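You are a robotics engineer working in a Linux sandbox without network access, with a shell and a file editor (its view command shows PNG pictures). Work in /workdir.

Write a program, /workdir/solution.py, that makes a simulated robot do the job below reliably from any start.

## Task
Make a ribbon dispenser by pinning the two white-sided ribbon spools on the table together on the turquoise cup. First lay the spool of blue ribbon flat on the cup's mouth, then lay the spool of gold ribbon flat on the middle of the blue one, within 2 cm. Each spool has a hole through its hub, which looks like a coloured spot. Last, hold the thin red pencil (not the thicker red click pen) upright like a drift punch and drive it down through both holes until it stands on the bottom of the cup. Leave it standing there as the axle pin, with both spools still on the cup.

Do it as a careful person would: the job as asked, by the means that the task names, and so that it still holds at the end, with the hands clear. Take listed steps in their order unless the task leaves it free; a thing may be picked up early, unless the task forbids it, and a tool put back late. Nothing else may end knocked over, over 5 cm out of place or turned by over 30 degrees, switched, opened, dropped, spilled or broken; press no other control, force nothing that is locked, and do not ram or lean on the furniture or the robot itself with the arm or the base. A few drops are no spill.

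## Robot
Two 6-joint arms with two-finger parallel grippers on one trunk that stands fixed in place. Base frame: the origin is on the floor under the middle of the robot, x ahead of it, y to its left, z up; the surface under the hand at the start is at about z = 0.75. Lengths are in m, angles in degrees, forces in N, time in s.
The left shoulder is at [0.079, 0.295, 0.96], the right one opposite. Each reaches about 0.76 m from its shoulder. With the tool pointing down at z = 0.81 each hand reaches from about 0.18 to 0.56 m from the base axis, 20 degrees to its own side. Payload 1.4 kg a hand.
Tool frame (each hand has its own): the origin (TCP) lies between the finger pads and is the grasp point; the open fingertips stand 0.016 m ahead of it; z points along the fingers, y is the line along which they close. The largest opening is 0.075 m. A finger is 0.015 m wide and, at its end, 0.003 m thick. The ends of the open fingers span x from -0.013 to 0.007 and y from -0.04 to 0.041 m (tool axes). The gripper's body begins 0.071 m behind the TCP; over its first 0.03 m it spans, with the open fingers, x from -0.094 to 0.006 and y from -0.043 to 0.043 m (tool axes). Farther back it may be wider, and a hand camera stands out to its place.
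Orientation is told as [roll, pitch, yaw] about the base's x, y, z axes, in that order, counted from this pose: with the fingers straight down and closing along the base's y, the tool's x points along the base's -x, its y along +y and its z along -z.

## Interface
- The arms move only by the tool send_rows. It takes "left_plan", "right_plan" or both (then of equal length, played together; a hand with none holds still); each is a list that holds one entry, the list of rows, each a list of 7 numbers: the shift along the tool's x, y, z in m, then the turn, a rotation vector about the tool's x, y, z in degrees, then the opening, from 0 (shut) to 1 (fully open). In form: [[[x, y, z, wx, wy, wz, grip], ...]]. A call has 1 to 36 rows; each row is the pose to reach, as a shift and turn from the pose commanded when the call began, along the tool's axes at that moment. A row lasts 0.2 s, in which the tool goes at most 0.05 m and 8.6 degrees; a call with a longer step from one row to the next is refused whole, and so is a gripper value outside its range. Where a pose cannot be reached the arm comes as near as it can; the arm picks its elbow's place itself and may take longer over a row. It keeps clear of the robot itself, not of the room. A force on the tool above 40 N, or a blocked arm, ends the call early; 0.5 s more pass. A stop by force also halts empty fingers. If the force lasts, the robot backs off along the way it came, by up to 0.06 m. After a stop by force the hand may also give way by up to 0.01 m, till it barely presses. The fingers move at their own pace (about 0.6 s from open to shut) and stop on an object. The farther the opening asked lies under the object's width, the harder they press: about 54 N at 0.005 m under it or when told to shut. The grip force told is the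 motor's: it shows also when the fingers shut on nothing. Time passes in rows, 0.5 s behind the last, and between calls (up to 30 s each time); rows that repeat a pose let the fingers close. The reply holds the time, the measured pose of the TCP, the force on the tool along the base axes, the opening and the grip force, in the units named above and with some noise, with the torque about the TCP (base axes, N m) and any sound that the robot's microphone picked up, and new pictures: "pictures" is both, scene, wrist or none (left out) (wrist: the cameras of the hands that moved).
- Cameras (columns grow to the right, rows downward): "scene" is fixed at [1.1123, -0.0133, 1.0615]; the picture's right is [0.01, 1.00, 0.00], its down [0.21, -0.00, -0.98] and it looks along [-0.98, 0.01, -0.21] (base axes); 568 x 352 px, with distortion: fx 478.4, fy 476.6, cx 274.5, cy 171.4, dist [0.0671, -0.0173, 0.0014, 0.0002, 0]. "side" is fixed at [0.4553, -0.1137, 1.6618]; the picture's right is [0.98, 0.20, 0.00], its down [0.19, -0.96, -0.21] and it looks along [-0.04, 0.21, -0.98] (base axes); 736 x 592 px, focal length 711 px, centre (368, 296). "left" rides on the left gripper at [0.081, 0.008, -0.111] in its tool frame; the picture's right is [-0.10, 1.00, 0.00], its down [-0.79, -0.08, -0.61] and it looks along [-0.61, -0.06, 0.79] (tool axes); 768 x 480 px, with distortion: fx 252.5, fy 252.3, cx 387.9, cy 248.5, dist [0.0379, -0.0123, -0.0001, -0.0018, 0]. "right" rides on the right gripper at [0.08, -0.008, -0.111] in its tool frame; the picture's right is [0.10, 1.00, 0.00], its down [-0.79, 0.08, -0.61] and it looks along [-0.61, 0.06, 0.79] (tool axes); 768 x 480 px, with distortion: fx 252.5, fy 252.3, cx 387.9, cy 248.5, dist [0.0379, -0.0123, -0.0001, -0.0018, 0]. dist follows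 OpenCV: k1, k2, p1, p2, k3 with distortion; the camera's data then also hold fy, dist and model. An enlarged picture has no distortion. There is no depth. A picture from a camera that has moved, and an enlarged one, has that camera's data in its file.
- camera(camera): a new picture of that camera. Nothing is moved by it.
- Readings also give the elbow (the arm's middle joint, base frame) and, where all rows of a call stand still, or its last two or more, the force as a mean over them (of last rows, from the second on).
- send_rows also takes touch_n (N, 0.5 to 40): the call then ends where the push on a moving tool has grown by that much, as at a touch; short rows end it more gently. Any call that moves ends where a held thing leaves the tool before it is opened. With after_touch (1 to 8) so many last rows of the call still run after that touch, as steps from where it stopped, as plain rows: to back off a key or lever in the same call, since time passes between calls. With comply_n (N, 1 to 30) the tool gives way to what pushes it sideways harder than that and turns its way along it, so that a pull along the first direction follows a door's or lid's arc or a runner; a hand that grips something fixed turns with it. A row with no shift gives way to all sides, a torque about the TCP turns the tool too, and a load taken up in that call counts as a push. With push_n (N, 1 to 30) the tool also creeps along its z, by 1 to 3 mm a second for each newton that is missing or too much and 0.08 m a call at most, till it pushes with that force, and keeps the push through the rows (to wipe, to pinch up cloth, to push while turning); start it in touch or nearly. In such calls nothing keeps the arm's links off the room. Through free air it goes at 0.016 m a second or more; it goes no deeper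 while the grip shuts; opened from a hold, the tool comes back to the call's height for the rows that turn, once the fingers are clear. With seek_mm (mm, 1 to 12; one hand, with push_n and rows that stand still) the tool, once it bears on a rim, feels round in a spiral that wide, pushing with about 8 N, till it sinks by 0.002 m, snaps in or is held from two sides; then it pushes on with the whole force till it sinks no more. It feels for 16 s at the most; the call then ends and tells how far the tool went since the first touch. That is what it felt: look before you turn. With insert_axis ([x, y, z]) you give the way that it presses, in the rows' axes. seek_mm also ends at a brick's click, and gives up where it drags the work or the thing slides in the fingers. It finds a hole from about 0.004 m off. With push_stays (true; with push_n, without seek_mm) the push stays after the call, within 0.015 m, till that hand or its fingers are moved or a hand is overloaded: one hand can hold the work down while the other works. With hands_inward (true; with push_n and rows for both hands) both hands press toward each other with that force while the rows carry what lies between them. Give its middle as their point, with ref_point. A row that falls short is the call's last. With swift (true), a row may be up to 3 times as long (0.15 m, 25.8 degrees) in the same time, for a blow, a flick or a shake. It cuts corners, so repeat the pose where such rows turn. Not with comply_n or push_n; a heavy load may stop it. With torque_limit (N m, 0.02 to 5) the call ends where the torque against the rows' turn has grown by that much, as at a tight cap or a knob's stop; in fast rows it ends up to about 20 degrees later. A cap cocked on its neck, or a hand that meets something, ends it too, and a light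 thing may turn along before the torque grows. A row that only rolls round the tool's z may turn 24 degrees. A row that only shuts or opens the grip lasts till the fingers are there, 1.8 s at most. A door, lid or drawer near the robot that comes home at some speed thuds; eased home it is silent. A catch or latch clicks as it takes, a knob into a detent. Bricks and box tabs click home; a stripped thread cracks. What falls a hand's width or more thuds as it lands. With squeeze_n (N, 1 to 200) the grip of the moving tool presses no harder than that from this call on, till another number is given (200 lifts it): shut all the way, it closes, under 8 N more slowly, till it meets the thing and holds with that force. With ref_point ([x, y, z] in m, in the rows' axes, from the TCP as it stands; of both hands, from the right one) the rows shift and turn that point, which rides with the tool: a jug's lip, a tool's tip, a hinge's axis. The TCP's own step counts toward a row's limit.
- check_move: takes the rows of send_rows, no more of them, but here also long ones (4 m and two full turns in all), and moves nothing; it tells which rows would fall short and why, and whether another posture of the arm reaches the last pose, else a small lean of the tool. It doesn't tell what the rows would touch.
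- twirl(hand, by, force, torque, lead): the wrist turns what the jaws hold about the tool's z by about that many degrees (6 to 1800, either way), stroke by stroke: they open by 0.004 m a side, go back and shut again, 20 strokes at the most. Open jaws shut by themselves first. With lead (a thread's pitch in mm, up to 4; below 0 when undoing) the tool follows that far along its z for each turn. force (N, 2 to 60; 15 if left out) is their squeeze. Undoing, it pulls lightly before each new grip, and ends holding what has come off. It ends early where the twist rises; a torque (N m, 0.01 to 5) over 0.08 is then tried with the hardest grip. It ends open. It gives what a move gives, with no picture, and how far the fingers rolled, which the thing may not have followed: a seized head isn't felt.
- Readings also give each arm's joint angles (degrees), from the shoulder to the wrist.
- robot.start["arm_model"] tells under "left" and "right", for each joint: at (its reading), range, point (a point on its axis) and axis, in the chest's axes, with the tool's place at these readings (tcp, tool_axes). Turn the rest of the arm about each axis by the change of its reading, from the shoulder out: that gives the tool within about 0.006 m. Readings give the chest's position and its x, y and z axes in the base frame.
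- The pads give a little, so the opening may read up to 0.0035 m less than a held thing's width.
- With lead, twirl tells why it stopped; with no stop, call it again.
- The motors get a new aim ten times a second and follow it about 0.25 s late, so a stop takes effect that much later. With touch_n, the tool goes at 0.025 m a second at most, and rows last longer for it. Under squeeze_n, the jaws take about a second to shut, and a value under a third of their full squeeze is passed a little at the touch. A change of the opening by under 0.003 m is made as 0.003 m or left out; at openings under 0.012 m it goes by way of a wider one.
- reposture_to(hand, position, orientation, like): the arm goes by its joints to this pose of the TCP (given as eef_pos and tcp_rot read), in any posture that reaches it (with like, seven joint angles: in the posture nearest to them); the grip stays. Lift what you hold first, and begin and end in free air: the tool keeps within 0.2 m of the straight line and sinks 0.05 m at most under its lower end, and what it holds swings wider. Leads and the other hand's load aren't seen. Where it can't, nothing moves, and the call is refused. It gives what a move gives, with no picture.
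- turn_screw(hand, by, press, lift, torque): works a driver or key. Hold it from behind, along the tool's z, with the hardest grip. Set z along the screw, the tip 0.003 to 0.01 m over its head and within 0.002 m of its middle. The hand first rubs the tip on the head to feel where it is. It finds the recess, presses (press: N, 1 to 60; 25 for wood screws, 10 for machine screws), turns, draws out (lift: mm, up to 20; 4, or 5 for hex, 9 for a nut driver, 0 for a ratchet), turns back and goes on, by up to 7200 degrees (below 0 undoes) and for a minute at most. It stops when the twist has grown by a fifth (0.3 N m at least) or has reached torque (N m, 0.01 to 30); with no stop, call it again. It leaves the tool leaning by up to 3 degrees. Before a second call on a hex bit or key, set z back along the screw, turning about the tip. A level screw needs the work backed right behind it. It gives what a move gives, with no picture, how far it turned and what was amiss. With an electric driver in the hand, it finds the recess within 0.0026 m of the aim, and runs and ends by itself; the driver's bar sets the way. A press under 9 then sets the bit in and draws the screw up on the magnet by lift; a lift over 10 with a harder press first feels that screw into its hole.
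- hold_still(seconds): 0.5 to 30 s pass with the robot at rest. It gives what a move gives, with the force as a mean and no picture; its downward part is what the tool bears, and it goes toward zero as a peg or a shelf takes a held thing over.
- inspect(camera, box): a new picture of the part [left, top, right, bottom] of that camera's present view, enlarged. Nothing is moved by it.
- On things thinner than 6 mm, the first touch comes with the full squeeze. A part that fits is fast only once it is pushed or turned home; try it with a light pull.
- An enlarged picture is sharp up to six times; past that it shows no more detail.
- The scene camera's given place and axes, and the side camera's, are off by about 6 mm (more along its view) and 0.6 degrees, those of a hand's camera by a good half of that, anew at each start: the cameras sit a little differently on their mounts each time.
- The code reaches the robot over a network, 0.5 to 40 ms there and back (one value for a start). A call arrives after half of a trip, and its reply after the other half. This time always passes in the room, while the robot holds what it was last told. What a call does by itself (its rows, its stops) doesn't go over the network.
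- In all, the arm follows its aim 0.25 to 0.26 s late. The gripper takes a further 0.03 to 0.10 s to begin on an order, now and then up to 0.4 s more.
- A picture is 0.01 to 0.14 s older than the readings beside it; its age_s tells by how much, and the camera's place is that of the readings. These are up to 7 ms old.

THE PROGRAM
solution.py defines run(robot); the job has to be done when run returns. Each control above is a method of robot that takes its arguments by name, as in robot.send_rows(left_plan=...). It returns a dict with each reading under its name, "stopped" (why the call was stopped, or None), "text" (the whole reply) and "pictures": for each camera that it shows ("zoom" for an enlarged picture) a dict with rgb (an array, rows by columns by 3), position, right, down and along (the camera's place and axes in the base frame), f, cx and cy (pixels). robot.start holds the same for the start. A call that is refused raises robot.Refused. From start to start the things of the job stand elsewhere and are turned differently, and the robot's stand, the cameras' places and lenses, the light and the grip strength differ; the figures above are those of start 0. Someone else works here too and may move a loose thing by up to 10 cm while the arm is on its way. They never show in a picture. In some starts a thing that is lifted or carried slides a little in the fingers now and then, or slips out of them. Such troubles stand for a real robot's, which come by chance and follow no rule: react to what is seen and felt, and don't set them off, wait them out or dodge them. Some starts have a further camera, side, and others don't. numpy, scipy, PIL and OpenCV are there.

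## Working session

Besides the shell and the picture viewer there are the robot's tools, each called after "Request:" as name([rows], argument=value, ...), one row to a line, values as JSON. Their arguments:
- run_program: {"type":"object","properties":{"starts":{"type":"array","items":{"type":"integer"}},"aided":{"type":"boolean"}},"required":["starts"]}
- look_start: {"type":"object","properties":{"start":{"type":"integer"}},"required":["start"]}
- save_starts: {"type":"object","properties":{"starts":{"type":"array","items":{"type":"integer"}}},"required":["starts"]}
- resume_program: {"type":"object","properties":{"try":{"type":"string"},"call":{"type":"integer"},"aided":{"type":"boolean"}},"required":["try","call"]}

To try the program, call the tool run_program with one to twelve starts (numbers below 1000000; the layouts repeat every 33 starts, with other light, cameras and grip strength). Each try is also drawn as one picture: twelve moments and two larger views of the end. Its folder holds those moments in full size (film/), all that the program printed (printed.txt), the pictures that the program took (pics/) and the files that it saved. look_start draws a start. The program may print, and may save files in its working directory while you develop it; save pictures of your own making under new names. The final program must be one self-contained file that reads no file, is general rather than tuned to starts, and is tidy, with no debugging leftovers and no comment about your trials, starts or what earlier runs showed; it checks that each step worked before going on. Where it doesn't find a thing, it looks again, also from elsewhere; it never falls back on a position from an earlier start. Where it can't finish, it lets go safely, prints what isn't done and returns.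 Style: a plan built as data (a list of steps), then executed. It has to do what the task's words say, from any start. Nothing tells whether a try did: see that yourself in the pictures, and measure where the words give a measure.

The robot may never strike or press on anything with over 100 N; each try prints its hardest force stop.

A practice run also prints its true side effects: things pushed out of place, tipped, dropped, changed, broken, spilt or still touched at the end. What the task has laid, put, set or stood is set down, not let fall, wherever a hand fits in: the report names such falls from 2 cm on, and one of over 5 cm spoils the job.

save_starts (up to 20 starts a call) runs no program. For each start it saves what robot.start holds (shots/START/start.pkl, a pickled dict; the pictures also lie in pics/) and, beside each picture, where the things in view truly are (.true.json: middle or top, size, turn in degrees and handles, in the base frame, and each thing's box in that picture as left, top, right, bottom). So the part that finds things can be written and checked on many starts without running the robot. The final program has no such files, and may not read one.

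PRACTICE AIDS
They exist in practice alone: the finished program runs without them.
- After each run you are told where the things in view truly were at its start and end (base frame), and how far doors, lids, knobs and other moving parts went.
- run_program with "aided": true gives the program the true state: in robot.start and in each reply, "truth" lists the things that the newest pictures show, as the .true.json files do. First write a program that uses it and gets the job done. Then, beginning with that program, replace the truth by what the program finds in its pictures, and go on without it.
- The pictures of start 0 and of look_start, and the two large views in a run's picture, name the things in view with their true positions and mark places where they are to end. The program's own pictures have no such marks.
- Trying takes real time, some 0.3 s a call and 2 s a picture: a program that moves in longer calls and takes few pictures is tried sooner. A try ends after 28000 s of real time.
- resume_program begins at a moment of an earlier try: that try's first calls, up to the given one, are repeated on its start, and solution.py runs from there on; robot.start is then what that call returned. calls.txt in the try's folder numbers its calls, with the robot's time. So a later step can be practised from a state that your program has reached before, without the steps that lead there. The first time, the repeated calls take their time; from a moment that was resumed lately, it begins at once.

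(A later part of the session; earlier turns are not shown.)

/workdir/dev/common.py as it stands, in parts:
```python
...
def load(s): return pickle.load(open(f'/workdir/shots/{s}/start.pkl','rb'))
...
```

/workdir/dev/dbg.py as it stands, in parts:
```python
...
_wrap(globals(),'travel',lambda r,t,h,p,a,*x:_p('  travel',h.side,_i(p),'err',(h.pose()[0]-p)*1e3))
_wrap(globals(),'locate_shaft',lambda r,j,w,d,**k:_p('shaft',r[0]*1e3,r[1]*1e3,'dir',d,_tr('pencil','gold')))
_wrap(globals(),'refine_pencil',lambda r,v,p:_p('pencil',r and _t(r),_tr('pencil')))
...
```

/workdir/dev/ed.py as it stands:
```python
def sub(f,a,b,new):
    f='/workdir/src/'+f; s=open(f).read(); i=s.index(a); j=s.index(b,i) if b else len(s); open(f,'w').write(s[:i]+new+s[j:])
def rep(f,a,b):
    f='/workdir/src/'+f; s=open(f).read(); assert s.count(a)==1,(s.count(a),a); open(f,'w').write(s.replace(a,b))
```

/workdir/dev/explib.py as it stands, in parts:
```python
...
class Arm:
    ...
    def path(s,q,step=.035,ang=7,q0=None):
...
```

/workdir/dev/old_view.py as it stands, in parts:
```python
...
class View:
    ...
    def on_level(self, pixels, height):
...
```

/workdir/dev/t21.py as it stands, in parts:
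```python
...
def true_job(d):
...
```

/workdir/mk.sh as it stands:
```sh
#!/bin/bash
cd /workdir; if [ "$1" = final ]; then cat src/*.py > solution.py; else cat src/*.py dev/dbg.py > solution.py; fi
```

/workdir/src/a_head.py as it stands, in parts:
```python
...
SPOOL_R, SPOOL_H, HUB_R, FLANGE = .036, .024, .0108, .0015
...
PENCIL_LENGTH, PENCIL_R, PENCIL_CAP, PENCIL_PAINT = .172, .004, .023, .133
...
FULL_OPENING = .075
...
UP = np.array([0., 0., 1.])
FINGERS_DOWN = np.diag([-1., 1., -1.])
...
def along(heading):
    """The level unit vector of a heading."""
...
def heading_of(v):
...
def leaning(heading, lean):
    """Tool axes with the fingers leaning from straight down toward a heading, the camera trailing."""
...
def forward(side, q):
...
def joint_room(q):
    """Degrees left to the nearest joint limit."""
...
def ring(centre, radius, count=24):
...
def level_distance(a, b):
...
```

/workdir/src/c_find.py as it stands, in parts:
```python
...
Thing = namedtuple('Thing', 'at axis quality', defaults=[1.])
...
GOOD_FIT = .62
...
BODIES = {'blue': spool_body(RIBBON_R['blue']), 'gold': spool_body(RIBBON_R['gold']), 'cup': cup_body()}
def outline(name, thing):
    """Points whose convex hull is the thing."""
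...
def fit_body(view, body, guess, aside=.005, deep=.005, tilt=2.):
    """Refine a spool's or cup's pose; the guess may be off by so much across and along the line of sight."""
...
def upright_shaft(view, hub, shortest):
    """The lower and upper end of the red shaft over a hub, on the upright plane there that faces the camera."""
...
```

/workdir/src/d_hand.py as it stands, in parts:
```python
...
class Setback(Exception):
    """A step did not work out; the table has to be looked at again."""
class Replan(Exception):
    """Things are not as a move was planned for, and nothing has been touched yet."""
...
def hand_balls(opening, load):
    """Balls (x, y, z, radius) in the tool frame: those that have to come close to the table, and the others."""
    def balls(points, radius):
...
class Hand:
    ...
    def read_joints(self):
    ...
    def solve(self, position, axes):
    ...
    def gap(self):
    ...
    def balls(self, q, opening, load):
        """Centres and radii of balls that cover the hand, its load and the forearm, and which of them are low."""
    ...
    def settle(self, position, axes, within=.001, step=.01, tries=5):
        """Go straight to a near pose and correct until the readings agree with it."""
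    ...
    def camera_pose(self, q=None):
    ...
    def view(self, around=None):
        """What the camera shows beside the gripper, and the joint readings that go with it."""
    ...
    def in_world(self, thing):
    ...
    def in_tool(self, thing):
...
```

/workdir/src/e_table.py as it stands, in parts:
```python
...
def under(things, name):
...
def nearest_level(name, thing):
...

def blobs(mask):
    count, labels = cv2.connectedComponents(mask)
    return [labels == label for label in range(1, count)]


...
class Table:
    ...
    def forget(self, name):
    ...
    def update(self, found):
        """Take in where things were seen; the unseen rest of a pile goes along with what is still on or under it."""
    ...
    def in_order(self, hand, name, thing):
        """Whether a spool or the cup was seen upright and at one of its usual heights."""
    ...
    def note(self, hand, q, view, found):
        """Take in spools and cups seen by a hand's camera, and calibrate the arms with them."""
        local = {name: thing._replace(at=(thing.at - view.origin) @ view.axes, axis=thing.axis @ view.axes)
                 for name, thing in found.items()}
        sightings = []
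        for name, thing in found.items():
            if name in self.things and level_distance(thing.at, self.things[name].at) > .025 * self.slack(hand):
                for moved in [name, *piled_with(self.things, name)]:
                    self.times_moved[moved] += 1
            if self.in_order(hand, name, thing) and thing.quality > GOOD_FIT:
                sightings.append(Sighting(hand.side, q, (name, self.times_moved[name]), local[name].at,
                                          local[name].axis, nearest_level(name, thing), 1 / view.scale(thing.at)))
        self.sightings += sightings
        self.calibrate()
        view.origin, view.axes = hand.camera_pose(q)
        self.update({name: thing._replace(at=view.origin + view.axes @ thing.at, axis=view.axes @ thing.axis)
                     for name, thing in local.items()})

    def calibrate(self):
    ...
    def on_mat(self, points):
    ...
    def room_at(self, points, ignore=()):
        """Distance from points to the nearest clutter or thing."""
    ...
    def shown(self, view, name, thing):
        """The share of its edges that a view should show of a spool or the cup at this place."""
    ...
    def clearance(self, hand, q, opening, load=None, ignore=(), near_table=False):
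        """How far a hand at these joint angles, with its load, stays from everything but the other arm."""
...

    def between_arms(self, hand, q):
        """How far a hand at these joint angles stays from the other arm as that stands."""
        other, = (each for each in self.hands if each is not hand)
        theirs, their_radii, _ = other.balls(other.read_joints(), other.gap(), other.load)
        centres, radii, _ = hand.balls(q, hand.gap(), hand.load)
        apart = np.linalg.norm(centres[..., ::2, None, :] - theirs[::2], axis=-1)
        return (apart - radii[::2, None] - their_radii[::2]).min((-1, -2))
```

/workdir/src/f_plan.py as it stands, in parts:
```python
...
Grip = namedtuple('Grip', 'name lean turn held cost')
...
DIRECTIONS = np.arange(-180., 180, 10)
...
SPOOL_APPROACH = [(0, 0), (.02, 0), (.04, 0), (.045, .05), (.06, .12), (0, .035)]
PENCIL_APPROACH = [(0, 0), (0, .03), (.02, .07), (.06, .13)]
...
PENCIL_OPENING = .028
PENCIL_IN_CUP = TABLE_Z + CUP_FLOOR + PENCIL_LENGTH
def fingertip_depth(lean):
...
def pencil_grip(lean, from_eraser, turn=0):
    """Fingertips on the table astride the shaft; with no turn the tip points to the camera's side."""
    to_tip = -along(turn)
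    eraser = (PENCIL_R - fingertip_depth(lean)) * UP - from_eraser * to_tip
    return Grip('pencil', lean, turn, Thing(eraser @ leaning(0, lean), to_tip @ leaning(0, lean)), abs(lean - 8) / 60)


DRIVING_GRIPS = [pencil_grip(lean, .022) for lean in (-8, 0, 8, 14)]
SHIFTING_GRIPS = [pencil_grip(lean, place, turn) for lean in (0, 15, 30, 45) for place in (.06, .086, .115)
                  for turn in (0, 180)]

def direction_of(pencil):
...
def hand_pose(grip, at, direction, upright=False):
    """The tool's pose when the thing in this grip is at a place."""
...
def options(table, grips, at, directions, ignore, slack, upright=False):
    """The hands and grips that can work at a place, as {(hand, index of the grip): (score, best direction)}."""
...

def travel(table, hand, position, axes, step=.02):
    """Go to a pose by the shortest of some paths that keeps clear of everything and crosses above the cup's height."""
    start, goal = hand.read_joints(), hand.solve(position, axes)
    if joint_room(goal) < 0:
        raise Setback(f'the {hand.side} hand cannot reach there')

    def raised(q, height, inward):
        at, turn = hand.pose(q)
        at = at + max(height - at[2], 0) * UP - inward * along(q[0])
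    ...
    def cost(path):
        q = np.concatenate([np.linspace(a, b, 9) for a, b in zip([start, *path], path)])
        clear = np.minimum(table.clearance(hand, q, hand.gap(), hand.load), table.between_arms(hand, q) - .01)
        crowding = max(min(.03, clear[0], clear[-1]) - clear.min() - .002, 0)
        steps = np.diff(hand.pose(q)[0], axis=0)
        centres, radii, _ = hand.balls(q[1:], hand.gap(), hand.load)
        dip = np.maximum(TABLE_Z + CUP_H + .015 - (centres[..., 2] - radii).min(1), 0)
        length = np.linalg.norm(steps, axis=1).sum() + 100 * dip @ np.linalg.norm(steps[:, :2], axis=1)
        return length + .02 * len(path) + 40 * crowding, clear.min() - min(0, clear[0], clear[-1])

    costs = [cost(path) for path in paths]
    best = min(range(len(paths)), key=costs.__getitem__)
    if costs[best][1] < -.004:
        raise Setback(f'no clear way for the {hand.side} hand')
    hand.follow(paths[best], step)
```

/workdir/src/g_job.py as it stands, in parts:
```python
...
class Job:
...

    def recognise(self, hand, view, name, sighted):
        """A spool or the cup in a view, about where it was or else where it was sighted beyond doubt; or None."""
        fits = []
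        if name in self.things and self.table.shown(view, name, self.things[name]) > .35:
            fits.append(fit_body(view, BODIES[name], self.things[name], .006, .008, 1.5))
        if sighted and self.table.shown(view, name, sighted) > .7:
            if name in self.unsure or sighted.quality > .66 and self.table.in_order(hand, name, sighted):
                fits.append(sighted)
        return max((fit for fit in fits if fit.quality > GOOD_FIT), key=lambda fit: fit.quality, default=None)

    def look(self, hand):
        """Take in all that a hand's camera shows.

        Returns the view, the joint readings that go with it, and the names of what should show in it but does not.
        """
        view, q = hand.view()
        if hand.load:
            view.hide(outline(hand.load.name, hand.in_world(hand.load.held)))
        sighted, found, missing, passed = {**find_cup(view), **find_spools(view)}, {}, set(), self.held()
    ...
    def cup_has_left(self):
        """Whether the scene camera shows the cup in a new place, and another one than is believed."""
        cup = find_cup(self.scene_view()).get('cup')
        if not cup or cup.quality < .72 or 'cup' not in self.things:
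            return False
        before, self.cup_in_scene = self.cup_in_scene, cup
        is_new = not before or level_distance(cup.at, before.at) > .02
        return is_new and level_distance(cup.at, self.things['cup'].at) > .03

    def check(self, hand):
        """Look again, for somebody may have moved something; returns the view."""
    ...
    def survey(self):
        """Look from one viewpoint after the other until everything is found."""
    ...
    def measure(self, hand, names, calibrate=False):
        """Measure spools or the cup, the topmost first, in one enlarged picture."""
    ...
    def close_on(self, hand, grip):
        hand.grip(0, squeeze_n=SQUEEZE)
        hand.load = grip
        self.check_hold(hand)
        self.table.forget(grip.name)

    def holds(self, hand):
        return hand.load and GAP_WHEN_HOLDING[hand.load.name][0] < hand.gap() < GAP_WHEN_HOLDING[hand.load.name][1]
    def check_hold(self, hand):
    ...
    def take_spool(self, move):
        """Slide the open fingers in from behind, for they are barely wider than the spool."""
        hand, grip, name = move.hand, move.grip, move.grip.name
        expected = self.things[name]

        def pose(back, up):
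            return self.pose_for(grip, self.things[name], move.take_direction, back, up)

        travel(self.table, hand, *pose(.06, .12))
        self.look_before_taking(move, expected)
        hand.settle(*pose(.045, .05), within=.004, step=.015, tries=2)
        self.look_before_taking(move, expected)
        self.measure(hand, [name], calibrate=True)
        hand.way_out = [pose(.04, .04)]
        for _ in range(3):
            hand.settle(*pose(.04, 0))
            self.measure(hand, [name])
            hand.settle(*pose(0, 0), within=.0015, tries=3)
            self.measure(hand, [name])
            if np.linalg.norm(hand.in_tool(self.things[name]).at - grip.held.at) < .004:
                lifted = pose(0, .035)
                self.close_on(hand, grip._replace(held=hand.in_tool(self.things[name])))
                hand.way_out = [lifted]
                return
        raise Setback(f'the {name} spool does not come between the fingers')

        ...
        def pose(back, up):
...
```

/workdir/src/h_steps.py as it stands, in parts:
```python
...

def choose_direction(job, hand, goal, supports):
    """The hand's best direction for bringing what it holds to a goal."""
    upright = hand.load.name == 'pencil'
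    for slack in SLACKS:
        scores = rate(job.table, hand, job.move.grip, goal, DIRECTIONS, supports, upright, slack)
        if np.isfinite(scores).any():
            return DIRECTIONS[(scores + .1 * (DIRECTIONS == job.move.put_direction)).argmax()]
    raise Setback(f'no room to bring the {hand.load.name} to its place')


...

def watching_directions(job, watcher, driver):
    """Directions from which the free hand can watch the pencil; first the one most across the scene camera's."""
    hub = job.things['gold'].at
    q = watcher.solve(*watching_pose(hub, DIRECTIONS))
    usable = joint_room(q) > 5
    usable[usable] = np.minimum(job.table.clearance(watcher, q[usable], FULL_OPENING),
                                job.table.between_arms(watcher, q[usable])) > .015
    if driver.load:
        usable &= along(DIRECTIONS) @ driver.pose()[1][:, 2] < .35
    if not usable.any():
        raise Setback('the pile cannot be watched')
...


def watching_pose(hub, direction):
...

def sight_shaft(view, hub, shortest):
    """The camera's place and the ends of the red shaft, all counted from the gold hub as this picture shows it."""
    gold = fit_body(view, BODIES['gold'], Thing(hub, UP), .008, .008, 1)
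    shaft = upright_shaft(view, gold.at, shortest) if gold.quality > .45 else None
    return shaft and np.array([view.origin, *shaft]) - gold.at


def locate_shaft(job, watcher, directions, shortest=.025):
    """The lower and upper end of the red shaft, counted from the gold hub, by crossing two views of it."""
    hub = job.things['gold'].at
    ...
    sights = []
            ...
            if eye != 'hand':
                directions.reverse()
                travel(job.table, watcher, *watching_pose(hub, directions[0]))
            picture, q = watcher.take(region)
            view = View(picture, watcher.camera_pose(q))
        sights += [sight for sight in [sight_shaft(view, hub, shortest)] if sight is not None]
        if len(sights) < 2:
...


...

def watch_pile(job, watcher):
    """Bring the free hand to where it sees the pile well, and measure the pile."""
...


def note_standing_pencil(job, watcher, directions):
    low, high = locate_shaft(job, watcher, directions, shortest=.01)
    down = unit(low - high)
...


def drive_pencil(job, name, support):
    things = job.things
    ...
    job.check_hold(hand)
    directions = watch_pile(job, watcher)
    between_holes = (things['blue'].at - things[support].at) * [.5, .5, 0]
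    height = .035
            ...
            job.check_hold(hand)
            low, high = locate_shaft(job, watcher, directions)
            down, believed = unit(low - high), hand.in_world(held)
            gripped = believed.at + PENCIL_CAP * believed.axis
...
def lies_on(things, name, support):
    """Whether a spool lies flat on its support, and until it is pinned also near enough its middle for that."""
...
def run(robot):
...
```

```bash
cd /workdir; cat > /tmp/e.py <<'EOF'
exec(open('/workdir/dev/ed.py').read())
# far sightings are set onto their level
rep('e_table.py','''        self.update({name: thing._replace(at=view.origin + view.axes @ thing.at, axis=view.axes @ thing.axis)
                     for name, thing in local.items()})
''','''        self.update({name: on_level(name, thing._replace(at=view.origin + view.axes @ thing.at,
                                                         axis=view.axes @ thing.axis), view.origin)
                     for name, thing in local.items()})
''')
rep('e_table.py','''def blobs(mask):''','''def on_level(name, thing, eye):
    """From afar a thing's usual height tells its distance better than its size in the picture does."""
    sight = thing.at - eye
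    stretch = (nearest_level(name, thing) - thing.at[2]) / sight[2]
    is_far = np.linalg.norm(sight) > .33
    return thing._replace(at=thing.at + stretch * sight) if is_far and abs(stretch) < .1 else thing


def blobs(mask):''')
sub('g_job.py','    def recognise(','    def look(','''    def recognise(self, hand, view, name, sighted):
        """A spool or the cup in a view, about where it was or else where it was sighted beyond doubt; or None."""
        known, fits = self.things.get(name), []
        if known and self.table.shown(view, name, known) > .35:
            fits += [fit for fit in [fit_body(view, BODIES[name], known, .006, .008, 1.5)] if fit.quality > GOOD_FIT]
        if sighted and self.table.shown(view, name, sighted) > .7:
            clearly = sighted.quality > .66 and self.table.in_order(hand, name, sighted)
            expected = known and np.linalg.norm(sighted.at - known.at) < .03
            if clearly or expected or name in self.unsure and sighted.quality > GOOD_FIT:
                fits.append(sighted)
        return max(fits, key=lambda fit: fit.quality, default=None)

''')
# feasible paths first
rep('f_plan.py','''        return length + .02 * len(path) + 40 * crowding, clear.min() - min(0, clear[0], clear[-1])

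    costs = [cost(path) for path in paths]
    best = min(range(len(paths)), key=costs.__getitem__)
    if costs[best][1] < -.004:
        raise Setback(f'no clear way for the {hand.side} hand')
    hand.follow(paths[best], step)
''','''        blocked = clear.min() < min(0, clear[0], clear[-1]) - .004
        return np.inf if blocked else length + .02 * len(path) + 40 * crowding

    costs = [cost(path) for path in paths]
    if np.isinf(min(costs)):
        raise Setback(f'no clear way for the {hand.side} hand')
    hand.follow(paths[np.argmin(costs)], step)
''')
rep('f_plan.py','''def travel(table''','''def lifted(table, hand, height, ignore):
    """A pose above the hand's present one, bearing away from whatever stands close to the hand or its load."""
    position, axes = hand.pose()
    goals = position + height * UP + np.r_[[0 * UP], ring(0, .025, 8)]
    q = hand.solve(np.linspace(position, goals, 4)[1:], axes)
    reachable = (joint_room(q) > 1).all(0)
    clear = np.zeros(len(goals)) - 1
    if reachable.any():
        clear[reachable] = np.minimum(table.clearance(hand, q[:, reachable], hand.gap(), hand.load, ignore, True),
                                      .018).mean(0)
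    return goals[np.argmax(clear > clear.max() - .001)], axes


def travel(table''')
rep('g_job.py','''        hand.load = grip
        self.check_hold(hand)
        self.table.forget(grip.name)
''','''        hand.load = grip
        self.check_hold(hand)
        hand.way_out = [lifted(self.table, hand, .04, [grip.name, *under(self.things, grip.name)])]
        self.table.forget(grip.name)
''')
rep('g_job.py','''                lifted = pose(0, .035)
                self.close_on(hand, grip._replace(held=hand.in_tool(self.things[name])))
                hand.way_out = [lifted]
''','''                self.close_on(hand, grip._replace(held=hand.in_tool(self.things[name])))
''')
rep('e_table.py','''    def between_arms(self, hand, q):
        """How far a hand at these joint angles stays from the other arm as that stands."""
        other, = (each for each in self.hands if each is not hand)
        theirs, their_radii, _ = other.balls(other.read_joints(), other.gap(), other.load)
''','''    def between_arms(self, hand, q, others_q=None):
        """How far a hand at these joint angles stays from the other arm, as that stands or at given joint angles."""
        other, = (each for each in self.hands if each is not hand)
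        theirs, their_radii, _ = other.balls(other.read_joints() if others_q is None else others_q, other.gap(),
                                             other.load)
''')
sub('h_steps.py','def watching_directions(','def sight_shaft(','''def watching_poses(job, watcher, course):
    """Two poses from which the free hand sees the pencil while the other goes through a course of joint angles.

    The first looks well across the scene camera's line of sight, the second across the first one's.
    """
    hub, driver = job.things['gold'].at, job.other(watcher)
    direction, distance, lean, swing = (values.ravel() for values in np.meshgrid(DIRECTIONS, *WATCHING))
    positions, axes = hub - distance[:, None] * along(direction) + .095 * UP, leaning(direction + swing, lean)
    q, eyes = watcher.solve(positions, axes), positions + axes @ watcher.mount[0]
    scores = np.minimum(joint_room(q), 25) / 100 - 2 * distance - np.abs(swing) / 400 + lean / 200
    usable = joint_room(q) > 4
    usable[usable] = job.table.clearance(watcher, q[usable], FULL_OPENING) > .015
    for driving in course:
        usable[usable] = job.table.between_arms(watcher, q[usable], driving) > .02
        centres, radii, low = driver.balls(driving, driver.gap(), None)
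        for height in (0, min(driver.pose(driving)[0][2] - hub[2] - .02, .09)):
            sights = np.linspace(hub + height * UP, eyes[usable], 20)[..., None, :]
            usable[usable] = (np.linalg.norm(sights - centres[~low], axis=-1) - radii[~low]).min((0, 2)) > .004
    if not usable.any():
        raise Setback('the pile cannot be watched')
    chosen, eye = [], job.robot.start['pictures']['scene']['position']
    for _ in range(2):
        across = np.abs(np.sin(np.radians(heading_of(hub - eyes) - heading_of(hub - eye))))
        best = np.where(usable, scores + 1.5 * np.minimum(across, .85), -np.inf).argmax()
        chosen.append((positions[best], axes[best]))
        eye = eyes[best]
    return chosen


''')
rep('h_steps.py','''def choose_direction(''','''# What a watching hand may choose from: its distances from the pile, its leans, and its swings to the side.
WATCHING = (.1, .14, .19), (45, 32), (-25, 0, 25)


def choose_direction(''')
rep('h_steps.py','def locate_shaft(job, watcher, directions, shortest=.025):','def locate_shaft(job, watcher, poses):')
rep('h_steps.py','''                directions.reverse()
                travel(job.table, watcher, *watching_pose(hub, directions[0]))
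''','''                poses.reverse()
                travel(job.table, watcher, *poses[0])
''')
rep('h_steps.py','sight_shaft(view, hub, shortest)] if','sight_shaft(view, hub)] if')
rep('h_steps.py','def sight_shaft(view, hub, shortest):','def sight_shaft(view, hub):')
rep('h_steps.py','upright_shaft(view, gold.at, shortest) if','upright_shaft(view, gold.at, .025) if')
sub('h_steps.py','def watch_pile(','def drive_pencil(','''def watch_pile(job, watcher, course):
    """Bring the free hand to where it sees the pile well, and measure the pile."""
    hub = job.things['gold'].at
    poses = watching_poses(job, watcher, course)
    travel(job.table, watcher, *poses[0])
    job.check(watcher)
    if level_distance(job.things['gold'].at, hub) > .02:
        raise Replan('the pile is not where it was')
    job.measure(watcher, ['gold', 'blue', 'cup'])
    if not (lies_on(job.things, 'gold', 'blue') and lies_on(job.things, 'blue', 'cup')):
        raise Setback('the spools do not lie in line on the cup')
    return poses


''')
rep('h_steps.py','''    directions = watch_pile(job, watcher)
''','''    poses = watch_pile(job, watcher, [hand.solve(*pose(height)) for height in (.035, -.035, -.08, floor)])
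''')
rep('h_steps.py','locate_shaft(job, watcher, directions)\n','locate_shaft(job, watcher, poses)\n')
rep('h_steps.py','''    note_standing_pencil(job, watcher, directions)
''','''    job.unsure.add(name)
    job.check(watcher)
''')
rep('g_job.py',"level_distance(cup.at, self.things['cup'].at) > .03\n","level_distance(cup.at, self.things['cup'].at) > .035\n")
EOF
python3 /tmp/e.py; sed -i "s/lambda r,j,w,d,\*\*k:_p('shaft',r\[0\]\*1e3,r\[1\]\*1e3,'dir',d,/lambda r,j,w,d,**k:_p('shaft',r[0]*1e3,r[1]*1e3,/" dev/dbg.py; grep -n "locate_shaft" dev/dbg.py
cat > dev/sim.py <<'EOF'
# kinematic dry run of the whole program with perfect perception; usage: sim.py SEED0 SEED1
import sys; __a=sys.argv; sys.argv=['x']
exec(open('/workdir/dev/t21.py').read())
import io,contextlib,copy
RUNS=sorted(glob.glob('/workdir/runs/01[468]_start*/survey.pkl')); RUNS={int(os.path.dirname(r).split('start')[1])%33:os.path.dirname(r) for r in RUNS}
RUNS.pop(0,None);RUNS.pop(3,None);RUNS.pop(4,None);RUNS.pop(5,None)
_W={}
_Job=Job
def episode(seed,verbose=False):
    global Job
    rng=np.random.default_rng(seed); s=sorted(RUNS)[seed%len(RUNS)]; Job=_Job
    if s not in _W: _W[s]=true_job(RUNS[s])[1]
    job=copy.deepcopy(_W[s]); job.robot.Refused=KeyError; job.mapped=True; job.unsure=set(); th=job.things; t=job.table
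    who=['blue','gold','cup','pencil'][rng.choice(4,p=[.3,.3,.3,.1])]; where=None
    if seed>=len(RUNS):
      for _ in range(100):
        new=th[who]._replace(at=th[who].at+rng.uniform(.05,.095)*along(rng.uniform(0,360))); pts=outline(who,new)
        if t.room_at(pts,[who]).min()>.012 and t.on_mat(new.at[None])[0] and new.at[0]<.71:
            if who=='gold' or who=='pencil' or 1: th[who]=new; where=new.at
            break
    low=[1,None]; log=[]
    def place(h,q):
        p,A=forward(h.side,q); h.reply=dict(h.reply); h.reply[h.side+'_eef_pos']=p; h.reply[h.side+'_tcp_rot']=Rotation.from_matrix(A@FINGERS_DOWN).as_euler('xyz',degrees=True); h.aim=q
    for h in job.hands:
        def follow(waypoints,step=.03,in_free_air=True,h=h):
            a=h.read_joints()
            if step>=.02:
                q=np.concatenate([np.linspace(x,y,20) for x,y in zip([a,*waypoints],waypoints)])
                c=np.minimum(t.clearance(h,q,h.gap(),h.load),t.between_arms(h,q)).min()
                if c<low[0]: low[:]=c,(h.side,h.load and h.load.name,len(log))
            place(h,waypoints[-1]); log.append(h.side)
        def grip(o,h=h,**k):
            h.opening=o; h.reply=dict(h.reply); h.reply[h.side+'_finger_gap']=o if o else (.0065 if job.move.grip.name=='pencil' else .068)
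        def touch(p,A,beyond=.01,h=h): h.settle(p+.005*UP,A); h.settle(p,A); return True
        h.follow,h.grip,h.touch_down,h.take=follow,grip,touch,lambda around=None,h=h:(job.robot.start['pictures'][h.side],h.read_joints())
    def look(h): job.unsure=set(); return None,None,set()
    job.look=look; job.cup_has_left=lambda:False; job.measure=lambda *a,**k:None
    G=globals(); G['refine_pencil']=lambda v,p:p
    def shaft(job,w,poses):
        d=job.other(w); p=d.in_world(d.load.held); hub=job.things['gold'].at
        eye=w.camera_pose()[0]; log.append(abs(np.sin(np.radians(heading_of(hub-eye)-heading_of(hub-job.robot.start['pictures']['scene']['position'])))))
        return p.at+(PENCIL_CAP+PENCIL_PAINT)*p.axis-hub,p.at+PENCIL_CAP*p.axis-hub
    G['locate_shaft']=shaft; Job=lambda r:job
    moves=[]
    def cm(*a):
        m=_cm(*a); moves.append(f"{a[1][0]}{m.hand.side[0].upper()}{m.score:.1f}{'' if m.spot is None else '>'}{'!'*int(m.slack>0)}{'!'*int(m.slack>.005)}"); return m
    G['choose_move']=cm
    out=io.StringIO()
    with contextlib.redirect_stdout(out): run(job.robot)
    msgs=list(dict.fromkeys(out.getvalue().splitlines())); across=[x for x in log if not isinstance(x,str)]
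    print(seed,'L%d'%s,who if where is not None else '-',where is not None and (where[:2]*1e3).round().astype(int).tolist(),'FAIL' if any('Not done' in m for m in msgs) else 'ok','clear %.0f'%(low[0]*1e3),low[1] if low[0]<.003 else '','across %.2f'%min(across,default=0),*moves,[m for m in msgs if 'Not done' not in m] or '',flush=True)
    return job
_cm=choose_move
if __a[0].endswith('sim.py'):
  for seed in (range(int(__a[1]),int(__a[2])) if __a[1]!='=' else map(int,__a[2:])): episode(seed)
EOF
export OMP_NUM_THREADS=1 OPENBLAS_NUM_THREADS=1; time python3 dev/sim.py 0 15
```

```text
56:_wrap(globals(),'locate_shaft',lambda r,j,w,d,**k:_p('shaft',r[0]*1e3,r[1]*1e3,_tr('pencil','gold')))
0 L2 - False ok clear 17  across 0.91 bL1.5 gL1.4 pR1.0> pR1.3 
1 L6 - False ok clear 19  across 0.85 bR1.7 gL1.7 pR0.8> pL1.1 
2 L7 - False ok clear 25  across 0.91 bL1.7 gL1.1 pR1.0> pR1.3 
3 L8 - False ok clear 19  across 0.93 bL1.7 gL1.6 pR0.8> pL1.2 
4 L9 - False ok clear 21  across 0.91 bL1.7 gL1.2 pR0.8> pR1.2 
5 L10 - False ok clear 28  across 0.94 bR1.7 gL1.7 pR1.1> pR1.4 
6 L11 - False ok clear 21  across 0.88 bR1.5 gL1.0> gR1.5 pR-0.1> pR1.4 
7 L12 - False ok clear 25  across 0.90 bR1.7 gL1.5 pR1.1 
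8 L13 - False ok clear 22  across 0.63 bR1.6 gL1.4> gR1.7 pR0.6> pR1.4 
9 L14 - False ok clear 12  across 0.94 bR1.7 gL0.9 pR0.7> pR1.4 
10 L15 - False ok clear 7  across 1.00 bR1.2 gL0.8 pR1.1> pR1.4 
11 L16 - False ok clear 16  across 0.84 bL1.7 gL1.4 pR1.1> pL1.4 
12 L17 - False ok clear 17  across 0.99 bR1.7 gL1.2 pR1.0> pR1.3 
13 L18 - False ok clear 21  across 0.85 bR1.7 gL1.7 pR0.5> pL1.1 
14 L19 - False ok clear 22  across 0.89 bR1.7 gL1.4 pR0.9> pR1.4 /workdir/src/f_plan.py:200: UserWarning: Gimbal lock detected. Setting third angle to zero since it is not possible to uniquely determine all angles.
  hand.follow(paths[np.argmin(costs)], step)
/workdir/src/d_hand.py:155: UserWarning: Gimbal lock detected. Setting third angle to zero since it is not possible to uniquely determine all angles.
  self.follow(self.straight(position, axes), .005, in_free_air=False)
/workdir/src/d_hand.py:139: UserWarning: Gimbal lock detected. Setting third angle to zero since it is not possible to uniquely determine all angles.
  self.follow(self.straight(position, axes), step)

real	1m48.350s
user	1m47.793s
sys	0m1.141s
```

```bash
cd /workdir; export OMP_NUM_THREADS=1 OPENBLAS_NUM_THREADS=1; (python3 -W ignore dev/sim.py 15 85 > /tmp/mc1.txt 2>&1 &  python3 -W ignore dev/sim.py 85 155 > /tmp/mc2.txt 2>&1 & wait); cat /tmp/mc1.txt /tmp/mc2.txt | grep -E "FAIL|\['|!|Error|clear -" | cut -c1-220; cat /tmp/mc?.txt | wc -l
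```

```text
19 L9 gold [549, 241] ok clear 21  across 0.91 bL1.7 gL0.1!! pR0.8> pR1.2 
21 L11 cup [611, -185] FAIL clear 21  across 0.00 bR1.7 gL1.0> gR1.6 ['no hand has room to move the pencil']
28 L18 cup [470, -130] ok clear 8  across 0.96 bR1.7 gL1.5 pR-0.1>!! pL1.2 
39 L14 gold [669, 231] ok clear 6  across 0.94 bR1.7 gL-0.1! pR0.7> pR1.4 
51 L11 pencil [549, -20] ok clear 21  across 0.88 bR1.5 gL1.0> gR1.4 pR-0.1>! pR1.4 
58 L18 gold [613, 202] ok clear 18  across 0.85 bR1.7 gL0.7!! pR0.5> pL1.1 
66 L11 pencil [624, -48] FAIL clear 21  across 0.00 bR1.5 gL1.0> gR1.5 ['no hand has room to move the pencil']
77 L7 cup [482, 53] ok clear 10  across 0.95 bR1.7 gL0.6!! pR1.1 
84 L14 cup [563, 89] FAIL clear 26  across 0.00 bL1.7 ['no hand has room to move the gold']
92 L7 cup [542, -7] ok clear 13  across 0.92 bR1.7 gL0.3>! gR1.7 pR1.1> pR1.5 
96 L11 cup [697, -66] FAIL clear 32  across 0.00 bR0.4! ['no hand has room to move the gold']
98 L13 pencil [580, 5] FAIL clear 22  across 0.00 bR1.6 gL1.4> gR1.7 ['no hand has room to move the pencil']
100 L15 cup [481, 75] ok clear 9  across 0.99 bL0.7!! gR1.2 pR1.1> pR1.4 
107 L7 cup [526, 60] FAIL clear 26  across 0.00 bL1.7 ['no hand has room to move the gold']
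114 L14 cup [498, 23] ok clear 3 ('right', None, 32) across 0.95 bL1.7 gL1.0! pR0.5> pR1.1 
118 L18 pencil [535, 57] ok clear 10  across 0.89 bR1.7 gL1.7 pL-0.0>! pL1.1 
121 L6 cup [442, -111] ok clear 29  across 0.96 bR1.7 gL1.7 pR-0.1>!! pL1.5 
122 L7 cup [569, -4] ok clear 13  across 0.91 bR1.6 gL0.3>! gR1.5 pR1.1> pR1.4 
133 L18 pencil [504, 22] ok clear 18  across 0.85 bR1.7 gL1.7 pR-0.1>!! pL1.1 
140 L10 cup [516, -68] ok clear -5 ('right', None, 23) across 0.99 bR1.7 gL1.5 pR0.6 
141 L11 cup [622, -195] FAIL clear 21  across 0.00 bR1.7 gL1.0> gR1.6 ['no hand has room to move the pencil']
144 L14 cup [534, 50] ok clear 5  across 0.86 bL1.7 gL1.0! pR0.7> pR1.4 
145 L15 cup [489, 80] ok clear 15  across 0.96 bL0.7!! gR1.2 pR1.1> pR1.4 
153 L8 pencil [436, 26] FAIL clear 29  across 0.00 bL1.7 gL1.6 ['no hand has room to move the pencil']
154 L9 gold [592, 268] ok clear 21  across 0.91 bL1.7 gL0.9! pR0.8> pR1.2 
140
```

```bash
cd /workdir; cat > dev/t23.py <<'EOF'
import sys; __b=sys.argv; sys.argv=['x']
exec(open('/workdir/dev/sim.py').read())
for seed in map(int,__b[1:]):
  job=episode(seed); th=job.things; p=th['pencil']; print('  pencil',p.at*1e3,direction_of(p),'cup',th['cup'].at*1e3)
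  goal=np.r_[th['gold'].at[:2],PENCIL_IN_CUP]
  print('  puts',{(k[0].side,k[1]):(round(v[0],2),v[1]) for k,v in options(job.table,DRIVING_GRIPS,goal,DIRECTIONS,(),0,True).items()})
  for hand in job.hands:
   for turn in (0,180):
    for lean in (-30,-15,0,15,30,45):
      out=[]
      for place in (.03,.06,.086,.115,.14):
        grip=pencil_grip(lean,place,turn); d=direction_of(p)
        P,A=hand_pose(grip,p.at,d); q=np.array([hand.solve(P-b*along(d+turn)+u*UP,A) for b,u in PENCIL_APPROACH]); room=joint_room(q).min(1) if 0 else joint_room(q)
        if room[:2].min()>0:
            ok=room>-5; c,r,low=hand.balls(q[ok],PENCIL_OPENING,None); cl=job.table.room_at(c,['pencil'])-r
            i=np.unravel_index(cl.argmin(),cl.shape); out.append('%d:%.0f,%.0f/%.0f@%d,%d'%(place*1e3,room[:2].min(),room.min(),cl.min()*1e3,i[0],i[1]-len(r)))
      if out: print('   ',hand.side,turn,lean,*out)
EOF
python3 -W ignore dev/t23.py 21 66 98 153
```

```text
21 L11 cup [611, -185] FAIL clear 21  across 0.00 bR1.7 gL1.0> gR1.6 ['no hand has room to move the pencil']
  pencil [551. -84. 760.] 90.00000000000001 cup [ 610.69 -184.81  841.  ]
  puts {('right', 0): (np.float64(1.29), np.float64(-20.0)), ('right', 1): (np.float64(1.45), np.float64(-30.0)), ('left', 0): (np.float64(1.06), np.float64(-40.0)), ('left', 1): (np.float64(1.52), np.float64(-40.0)), ('left', 2): (np.float64(1.51), np.float64(-20.0)), ('left', 3): (np.float64(1.06), np.float64(-10.0))}
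    right 0 -15 140:9,-5/-25@0,-23
    right 0 0 86:12,-90/-19@0,-40 115:17,-2/-24@0,-23 140:19,-0/-25@0,-22
    right 0 15 30:15,-90/2@2,-41 60:21,-1/-14@0,-24 86:23,1/-23@0,-24 115:24,1/-25@0,-22 140:24,0/-25@0,-21
    right 0 30 30:30,7/-8@0,-24 60:30,6/-23@0,-24 86:29,4/-24@0,-23 115:28,1/-25@0,-21 140:26,-2/-21@0,-20
    right 0 45 30:39,13/-19@0,-24 60:36,9/-25@0,-23 86:33,4/-25@0,-21 115:29,-2/-19@0,-20 140:25,-9/-2@0,-20
    right 180 -30 30:18,11/-25@0,-28 60:22,14/-22@0,-27 86:26,18/-19@0,-71 115:28,16/-9@2,-73 140:26,14/4@2,-74
    right 180 -15 30:15,-90/-24@0,-29 60:19,4/-25@0,-28 86:22,7/-21@0,-70 115:25,8/-9@2,-73 140:26,8/-2@2,-73
    right 180 0 30:11,-90/-24@0,-31 60:14,-90/-25@0,-29 86:17,-90/-24@0,-28 115:20,-90/-19@0,-71 140:23,-4/-7@2,-73
    right 180 15 60:6,-90/-25@0,-30 86:11,-90/-25@0,-29 115:15,-90/-23@0,-27 140:17,-90/-15@0,-27
    right 180 30 115:1,-90/-24@0,-28 140:7,-90/-23@1,-27
66 L11 pencil [624, -48] FAIL clear 21  across 0.00 bR1.5 gL1.0> gR1.5 ['no hand has room to move the pencil']
  pencil [623.8  -48.09 760.  ] 90.00000000000001 cup [ 630. -110.  841.]
  puts {('right', 0): (np.float64(1.3), np.float64(50.0)), ('right', 1): (np.float64(1.51), np.float64(60.0)), ('left', 0): (np.float64(1.3), np.float64(-40.0)), ('left', 1): (np.float64(1.52), np.float64(-10.0)), ('left', 2): (np.float64(1.48), np.float64(0.0)), ('left', 3): (np.float64(0.94), np.float64(10.0))}
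98 L13 pencil [580, 5] FAIL clear 22  across 0.00 bR1.6 gL1.4> gR1.7 ['no hand has room to move the pencil']
  pencil [580.38   4.7  760.  ] 90.00000000000001 cup [585. -99. 841.]
  puts {('right', 0): (np.float64(1.29), np.float64(-10.0)), ('right', 1): (np.float64(1.44), np.float64(-20.0)), ('left', 0): (np.float64(1.31), np.float64(-10.0)), ('left', 1): (np.float64(1.52), np.float64(0.0)), ('left', 2): (np.float64(1.25), np.float64(10.0))}
    right 0 30 140:8,-90/-28@0,-49
    right 0 45 30:4,-90/-43@0,-19 60:14,-90/-43@0,-19 86:18,-90/-41@0,-19 115:20,-90/-29@0,-51 140:21,-90/-20@0,-48
    right 180 -30 30:6,-90/-50@0,-19 60:12,-90/-47@0,-26 86:15,-90/-29@0,-92 115:18,-90/-28@0,-88 140:20,-90/-26@2,-88
    right 180 -15 115:8,-90/-28@0,-88 140:13,-90/-9@1,-77
153 L8 pencil [436, 26] FAIL clear 29  across 0.00 bL1.7 gL1.6 ['no hand has room to move the pencil']
  pencil [435.64  25.73 760.  ] 90.00000000000001 cup [415. -38. 841.]
  puts {('right', 0): (np.float64(1.27), np.float64(70.0)), ('left', 0): (np.float64(1.29), np.float64(-10.0)), ('left', 1): (np.float64(1.22), np.float64(-90.0))}
    right 0 -30 140:5,1/-45@1,-29
    right 0 -15 60:1,-1/-37@0,-75 86:11,4/-44@0,-27 115:17,8/-44@0,-28 140:21,11/-49@0,-19
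    right 0 0 30:19,9/-30@2,-75 60:25,13/-41@0,-27 86:29,16/-45@0,-28 115:32,18/-42@0,-29 140:35,20/-45@0,-31
    right 0 15 30:38,24/-34@0,-27 60:41,25/-44@0,-28 86:43,26/-41@0,-29 115:44,26/-36@0,-30 140:45,26/-31@0,-31
    right 0 30 30:55,36/-47@0,-27 60:55,35/-39@0,-29 86:56,34/-31@0,-82 115:54,33/-29@0,-79 140:50,31/-12@0,-78
    right 0 45 30:49,46/-45@0,-29 60:47,45/-36@1,-76 86:46,42/-30@0,-80 115:45,38/-10@0,-78 140:44,34/15@0,-78
    right 180 -30 60:3,-5/-34@0,-44 86:7,-2/-36@2,-44 115:12,2/-20@2,-46 140:16,6/-3@3,-56
    right 180 -15 60:1,-7/-31@0,-43 86:4,-4/-37@2,-44 115:8,-0/-16@2,-46 140:12,3/-4@3,-56
    right 180 0 115:3,-4/-15@0,-11 140:6,-1/-16@0,-11
    left 180 0 30:16,8/-42@0,-22
    left 180 15 30:37,23/-38@0,-22 60:33,21/-45@0,-23 86:25,18/-44@0,-24 115:2,2/-18@2,-60
    left 180 30 30:54,36/-31@0,-50 60:53,36/-39@0,-22 86:50,36/-46@0,-23 115:41,34/-38@0,-24 140:32,32/-23@0,-15
    left 180 45 30:49,46/-23@0,-48 60:51,48/-33@0,-46 86:52,49/-43@0,-22 115:54,51/-47@0,-24 140:54,52/-34@0,-19
```

```bash
cd /workdir; cat > dev/t24.py <<'EOF'
import sys; __b=sys.argv; sys.argv=['x']
exec(open('/workdir/dev/sim.py').read())
for seed in map(int,__b[1:]):
 job=episode(seed); th=job.things; at=th['gold'].at; print('  gold',at*1e3,'cup',th['cup'].at*1e3)
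 for hand in job.hands:
  for lean in (8,14,20,26,32,38,44,50):
    held=Thing(np.array([.0045, 0, SPOOL_H - .0035 - fingertip_depth(lean)]) @ leaning(0, lean), UP @ leaning(0, lean)); grip=Grip('gold',lean,0,held,0)
    out=[]
    for d in DIRECTIONS:
        p,A=hand_pose(grip,at,d); q=np.array([hand.solve(p-b*along(d)+u*UP,A) for b,u in SPOOL_APPROACH]); room=joint_room(q)
        if room.min()>-3:
            c,r,low=hand.balls(q,FULL_OPENING,None); cl=job.table.room_at(c,['gold'])-r; cl2=job.table.room_at(c,list(th))-r
            i=np.unravel_index(cl.argmin(),cl.shape); out.append('%d:%.0f/%.0f%s@%d,%d'%(d,room.min(),cl.min()*1e3,'A' if cl2.min()==cl.min() else 'P',i[0],i[1]-len(r)))
    if out: print('  ',hand.side,lean,*out)
low,oth=hand_balls(.075,None); print([(i-len(oth)-9,(o*1e3).round().astype(int).tolist()) for i,o in enumerate(oth)])
EOF
python3 -W ignore dev/t24.py 84 107
```

```text
84 L14 cup [563, 89] FAIL clear 26  across 0.00 bL1.7 ['no hand has room to move the gold']
  gold [620. 175. 780.] cup [562.67  88.88 841.  ]
   left 26 -60:-0/-23A@0,-11 -50:14/-23A@0,-11 -40:21/-23A@0,-11 -30:25/-23A@0,-10 -20:27/-21A@2,-27 -10:28/-11P@2,-37 0:26/-19P@2,-38 10:23/-29P@2,-39 20:18/-29P@2,-40 30:9/-27P@2,-24
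   left 32 -70:3/-24A@2,-24 -60:22/-24A@2,-24 -50:31/-24A@2,-25 -40:37/-24A@2,-27 -30:40/-24A@2,-27 -20:42/-24A@2,-27 -10:43/-11A@2,-27 0:42/-19P@1,-39 10:39/-31P@2,-39 20:34/-32P@2,-40 30:27/-31P@2,-24 40:15/-31P@2,-24
   left 38 -70:17/-26A@2,-19 -60:34/-30A@2,-19 -50:42/-33A@2,-19 -40:48/-33A@2,-19 -30:52/-24A@2,-28 -20:54/-24A@2,-27 -10:54/-12A@2,-27 0:53/-19P@1,-39 10:50/-30P@2,-38 20:45/-33P@2,-40 30:38/-36P@2,-24 40:28/-36P@2,-24
   left 44 -70:26/-38A@2,-19 -60:43/-39A@2,-19 -50:51/-39A@2,-19 -40:57/-39A@2,-19 -30:61/-30A@2,-18 -20:63/-24A@2,-28 -10:64/-14A@3,-27 0:63/-19P@1,-38 10:60/-30P@2,-38 20:55/-35P@2,-41 30:47/-36P@2,-24 40:36/-42P@2,-24 50:7/-42P@2,-25
   left 50 -70:33/-39A@2,-19 -60:44/-39A@2,-19 -50:51/-39A@2,-19 -40:59/-39A@2,-19 -30:66/-39A@2,-18 -20:66/-24A@1,-27 -10:65/-16A@3,-27 0:66/-19P@1,-38 10:64/-30P@1,-39 20:55/-36P@2,-41 30:47/-36P@2,-23 40:42/-49P@2,-24 50:16/-49P@2,-25
107 L7 cup [526, 60] FAIL clear 26  across 0.00 bL1.7 ['no hand has room to move the gold']
  gold [591. 118. 780.] cup [525.99  60.03 841.  ]
   right 50 20:16/-49P@1,-24 30:22/-47P@1,-25 40:23/-48P@1,-25 50:20/-49P@1,-26 60:12/-49P@1,-27
   left 20 -50:8/-23A@0,-11 -40:13/-23A@0,-11 -30:15/-23A@0,-11 -20:16/-29P@1,-39 -10:16/-34P@1,-40 0:14/-36P@2,-41 10:9/-29P@2,-62 20:1/-26P@2,-62
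   left 26 -70:14/-23A@1,-11 -60:23/-23A@0,-11 -50:29/-23A@0,-11 -40:33/-23A@0,-11 -30:35/-23A@0,-11 -20:36/-27P@1,-39 -10:35/-36P@1,-40 0:33/-35P@2,-42 10:30/-29P@2,-62 20:25/-31P@2,-62 30:17/-27P@2,-25
   left 32 -80:7/-22A@3,-11 -70:27/-23A@1,-11 -60:36/-23A@0,-11 -50:42/-23A@0,-10 -40:46/-23A@0,-11 -30:48/-23A@0,-11 -20:49/-29P@1,-38 -10:48/-36P@1,-39 0:46/-34P@2,-42 10:43/-31P@1,-24 20:37/-33P@2,-62 30:29/-31P@2,-25 40:14/-31P@2,-26
   left 38 -80:17/-23A@3,-11 -70:34/-23A@1,-11 -60:46/-23A@0,-11 -50:52/-23A@0,-11 -40:56/-23A@0,-11 -30:59/-23A@0,-11 -20:59/-28P@0,-39 -10:59/-34P@1,-39 0:57/-32P@2,-42 10:53/-36P@1,-24 20:47/-36P@1,-24 30:37/-36P@2,-25 40:21/-36P@2,-26
   left 44 -80:22/-23A@3,-11 -70:41/-23A@1,-11 -60:53/-23A@0,-11 -50:60/-26A@2,-18 -40:65/-30A@2,-18 -30:67/-30A@2,-18 -20:67/-29P@0,-39 -10:67/-35P@1,-38 0:66/-34P@1,-41 10:61/-36P@1,-24 20:54/-42P@1,-24 30:44/-42P@1,-25 40:27/-42P@2,-25
   left 50 -80:27/-23A@2,-11 -70:42/-26A@2,-9 -60:48/-32A@2,-18 -50:56/-39A@2,-18 -40:65/-39A@2,-18 -30:64/-39A@2,-18 -20:63/-29P@0,-38 -10:64/-36P@0,-40 0:67/-36P@1,-41 10:58/-36P@1,-23 20:50/-49P@1,-24 30:43/-47P@1,-25 40:33/-48P@1,-25
[(-31, [-80, 30, -86, 19]), (-30, [-61, 30, -86, 19]), (-29, [-43, 30, -86, 19]), (-28, [-24, 30, -86, 19]), (-27, [-8, 28, -86, 19]), (-26, [-8, 9, -86, 19]), (-25, [-8, -9, -86, 19]), (-24, [-8, -28, -86, 19]), (-23, [-24, -30, -86, 19]), (-22, [-43, -30, -86, 19]), (-21, [-61, -30, -86, 19]), (-20, [-80, -30, -86, 19]), (-19, [-44, 0, -110, 34]), (-18, [-44, 0, -138, 34]), (-17, [-44, 0, -166, 34]), (-16, [0, 0, -125, 8]), (-15, [18, 0, -124, 8]), (-14, [35, 0, -122, 8]), (-13, [53, 0, -121, 8]), (-12, [70, 0, -120, 8]), (-11, [87, -8, -119, 18]), (-10, [87, 8, -119, 18])]
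```

```bash
cd /workdir; cat > /tmp/e.py <<'EOF'
exec(open('/workdir/dev/ed.py').read())
rep('f_plan.py','''    return Grip('pencil', lean, turn, Thing(eraser @ leaning(0, lean), to_tip @ leaning(0, lean)), abs(lean - 8) / 60)
''','''    return Grip('pencil', lean, turn, Thing(eraser @ leaning(0, lean), to_tip @ leaning(0, lean)), abs(lean - 8) / 60)
''')
rep('f_plan.py','''SHIFTING_GRIPS = [pencil_grip(lean, place, turn) for lean in (0, 15, 30, 45) for place in (.06, .086, .115)
                  for turn in (0, 180)]''','''SHIFTING_GRIPS = [pencil_grip(lean, place, turn) for lean in (-30, -15, 0, 15, 30, 42)
                  for place in (.086, .06, .115, .035, .142) for turn in (0, 180)]''')
EOF
python3 /tmp/e.py; sed -i 's/pts=outline(who,new)/pts=outline(who,new) if who!="pencil" else np.linspace(new.at,new.at+.172*new.axis,12)/' dev/sim.py
export OMP_NUM_THREADS=1 OPENBLAS_NUM_THREADS=1; (python3 -W ignore dev/sim.py = 21 141 28 51 6 &  python3 -W ignore dev/sim.py = 118 121 133 140 13 & wait); ./mk.sh
```

```text
118 L18 pencil [535, 57] ok clear 24  across 0.85 bR1.7 gL1.7 pR0.2> pL1.1 
21 L11 cup [611, -185] ok clear -3 ('right', None, 32) across 0.40 bR1.7 gL1.0> gR1.6 pR0.0>! pR1.4 
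121 L6 cup [442, -111] ok clear 19  across 0.96 bR1.7 gL1.7 pR0.3> pL1.5 
133 L18 pencil [578, -88] FAIL clear 27  across 0.00 bR1.7 gL1.7 ['no hand has room to move the pencil']
141 L11 cup [622, -195] ok clear 2 ('right', None, 32) across 0.54 bR1.7 gL1.0> gR1.6 pR0.1> pR1.4 pR1.3 ['the pile cannot be watched']
140 L10 cup [516, -68] ok clear -5 ('right', None, 23) across 0.99 bR1.7 gL1.5 pR0.6 
28 L18 cup [470, -130] FAIL clear 30  across 0.00 bR1.7 gL1.5 ['no hand has room to move the pencil']
13 L18 - False ok clear 21  across 0.85 bR1.7 gL1.7 pR0.5> pL1.1 
51 L11 pencil [549, -20] ok clear 6  across 0.88 bR1.5 gL1.0> gR1.4 pR0.7> pR1.4 
6 L11 - False ok clear 3  across 0.88 bR1.5 gL1.0> gR1.5 pR0.7> pR1.4 
```

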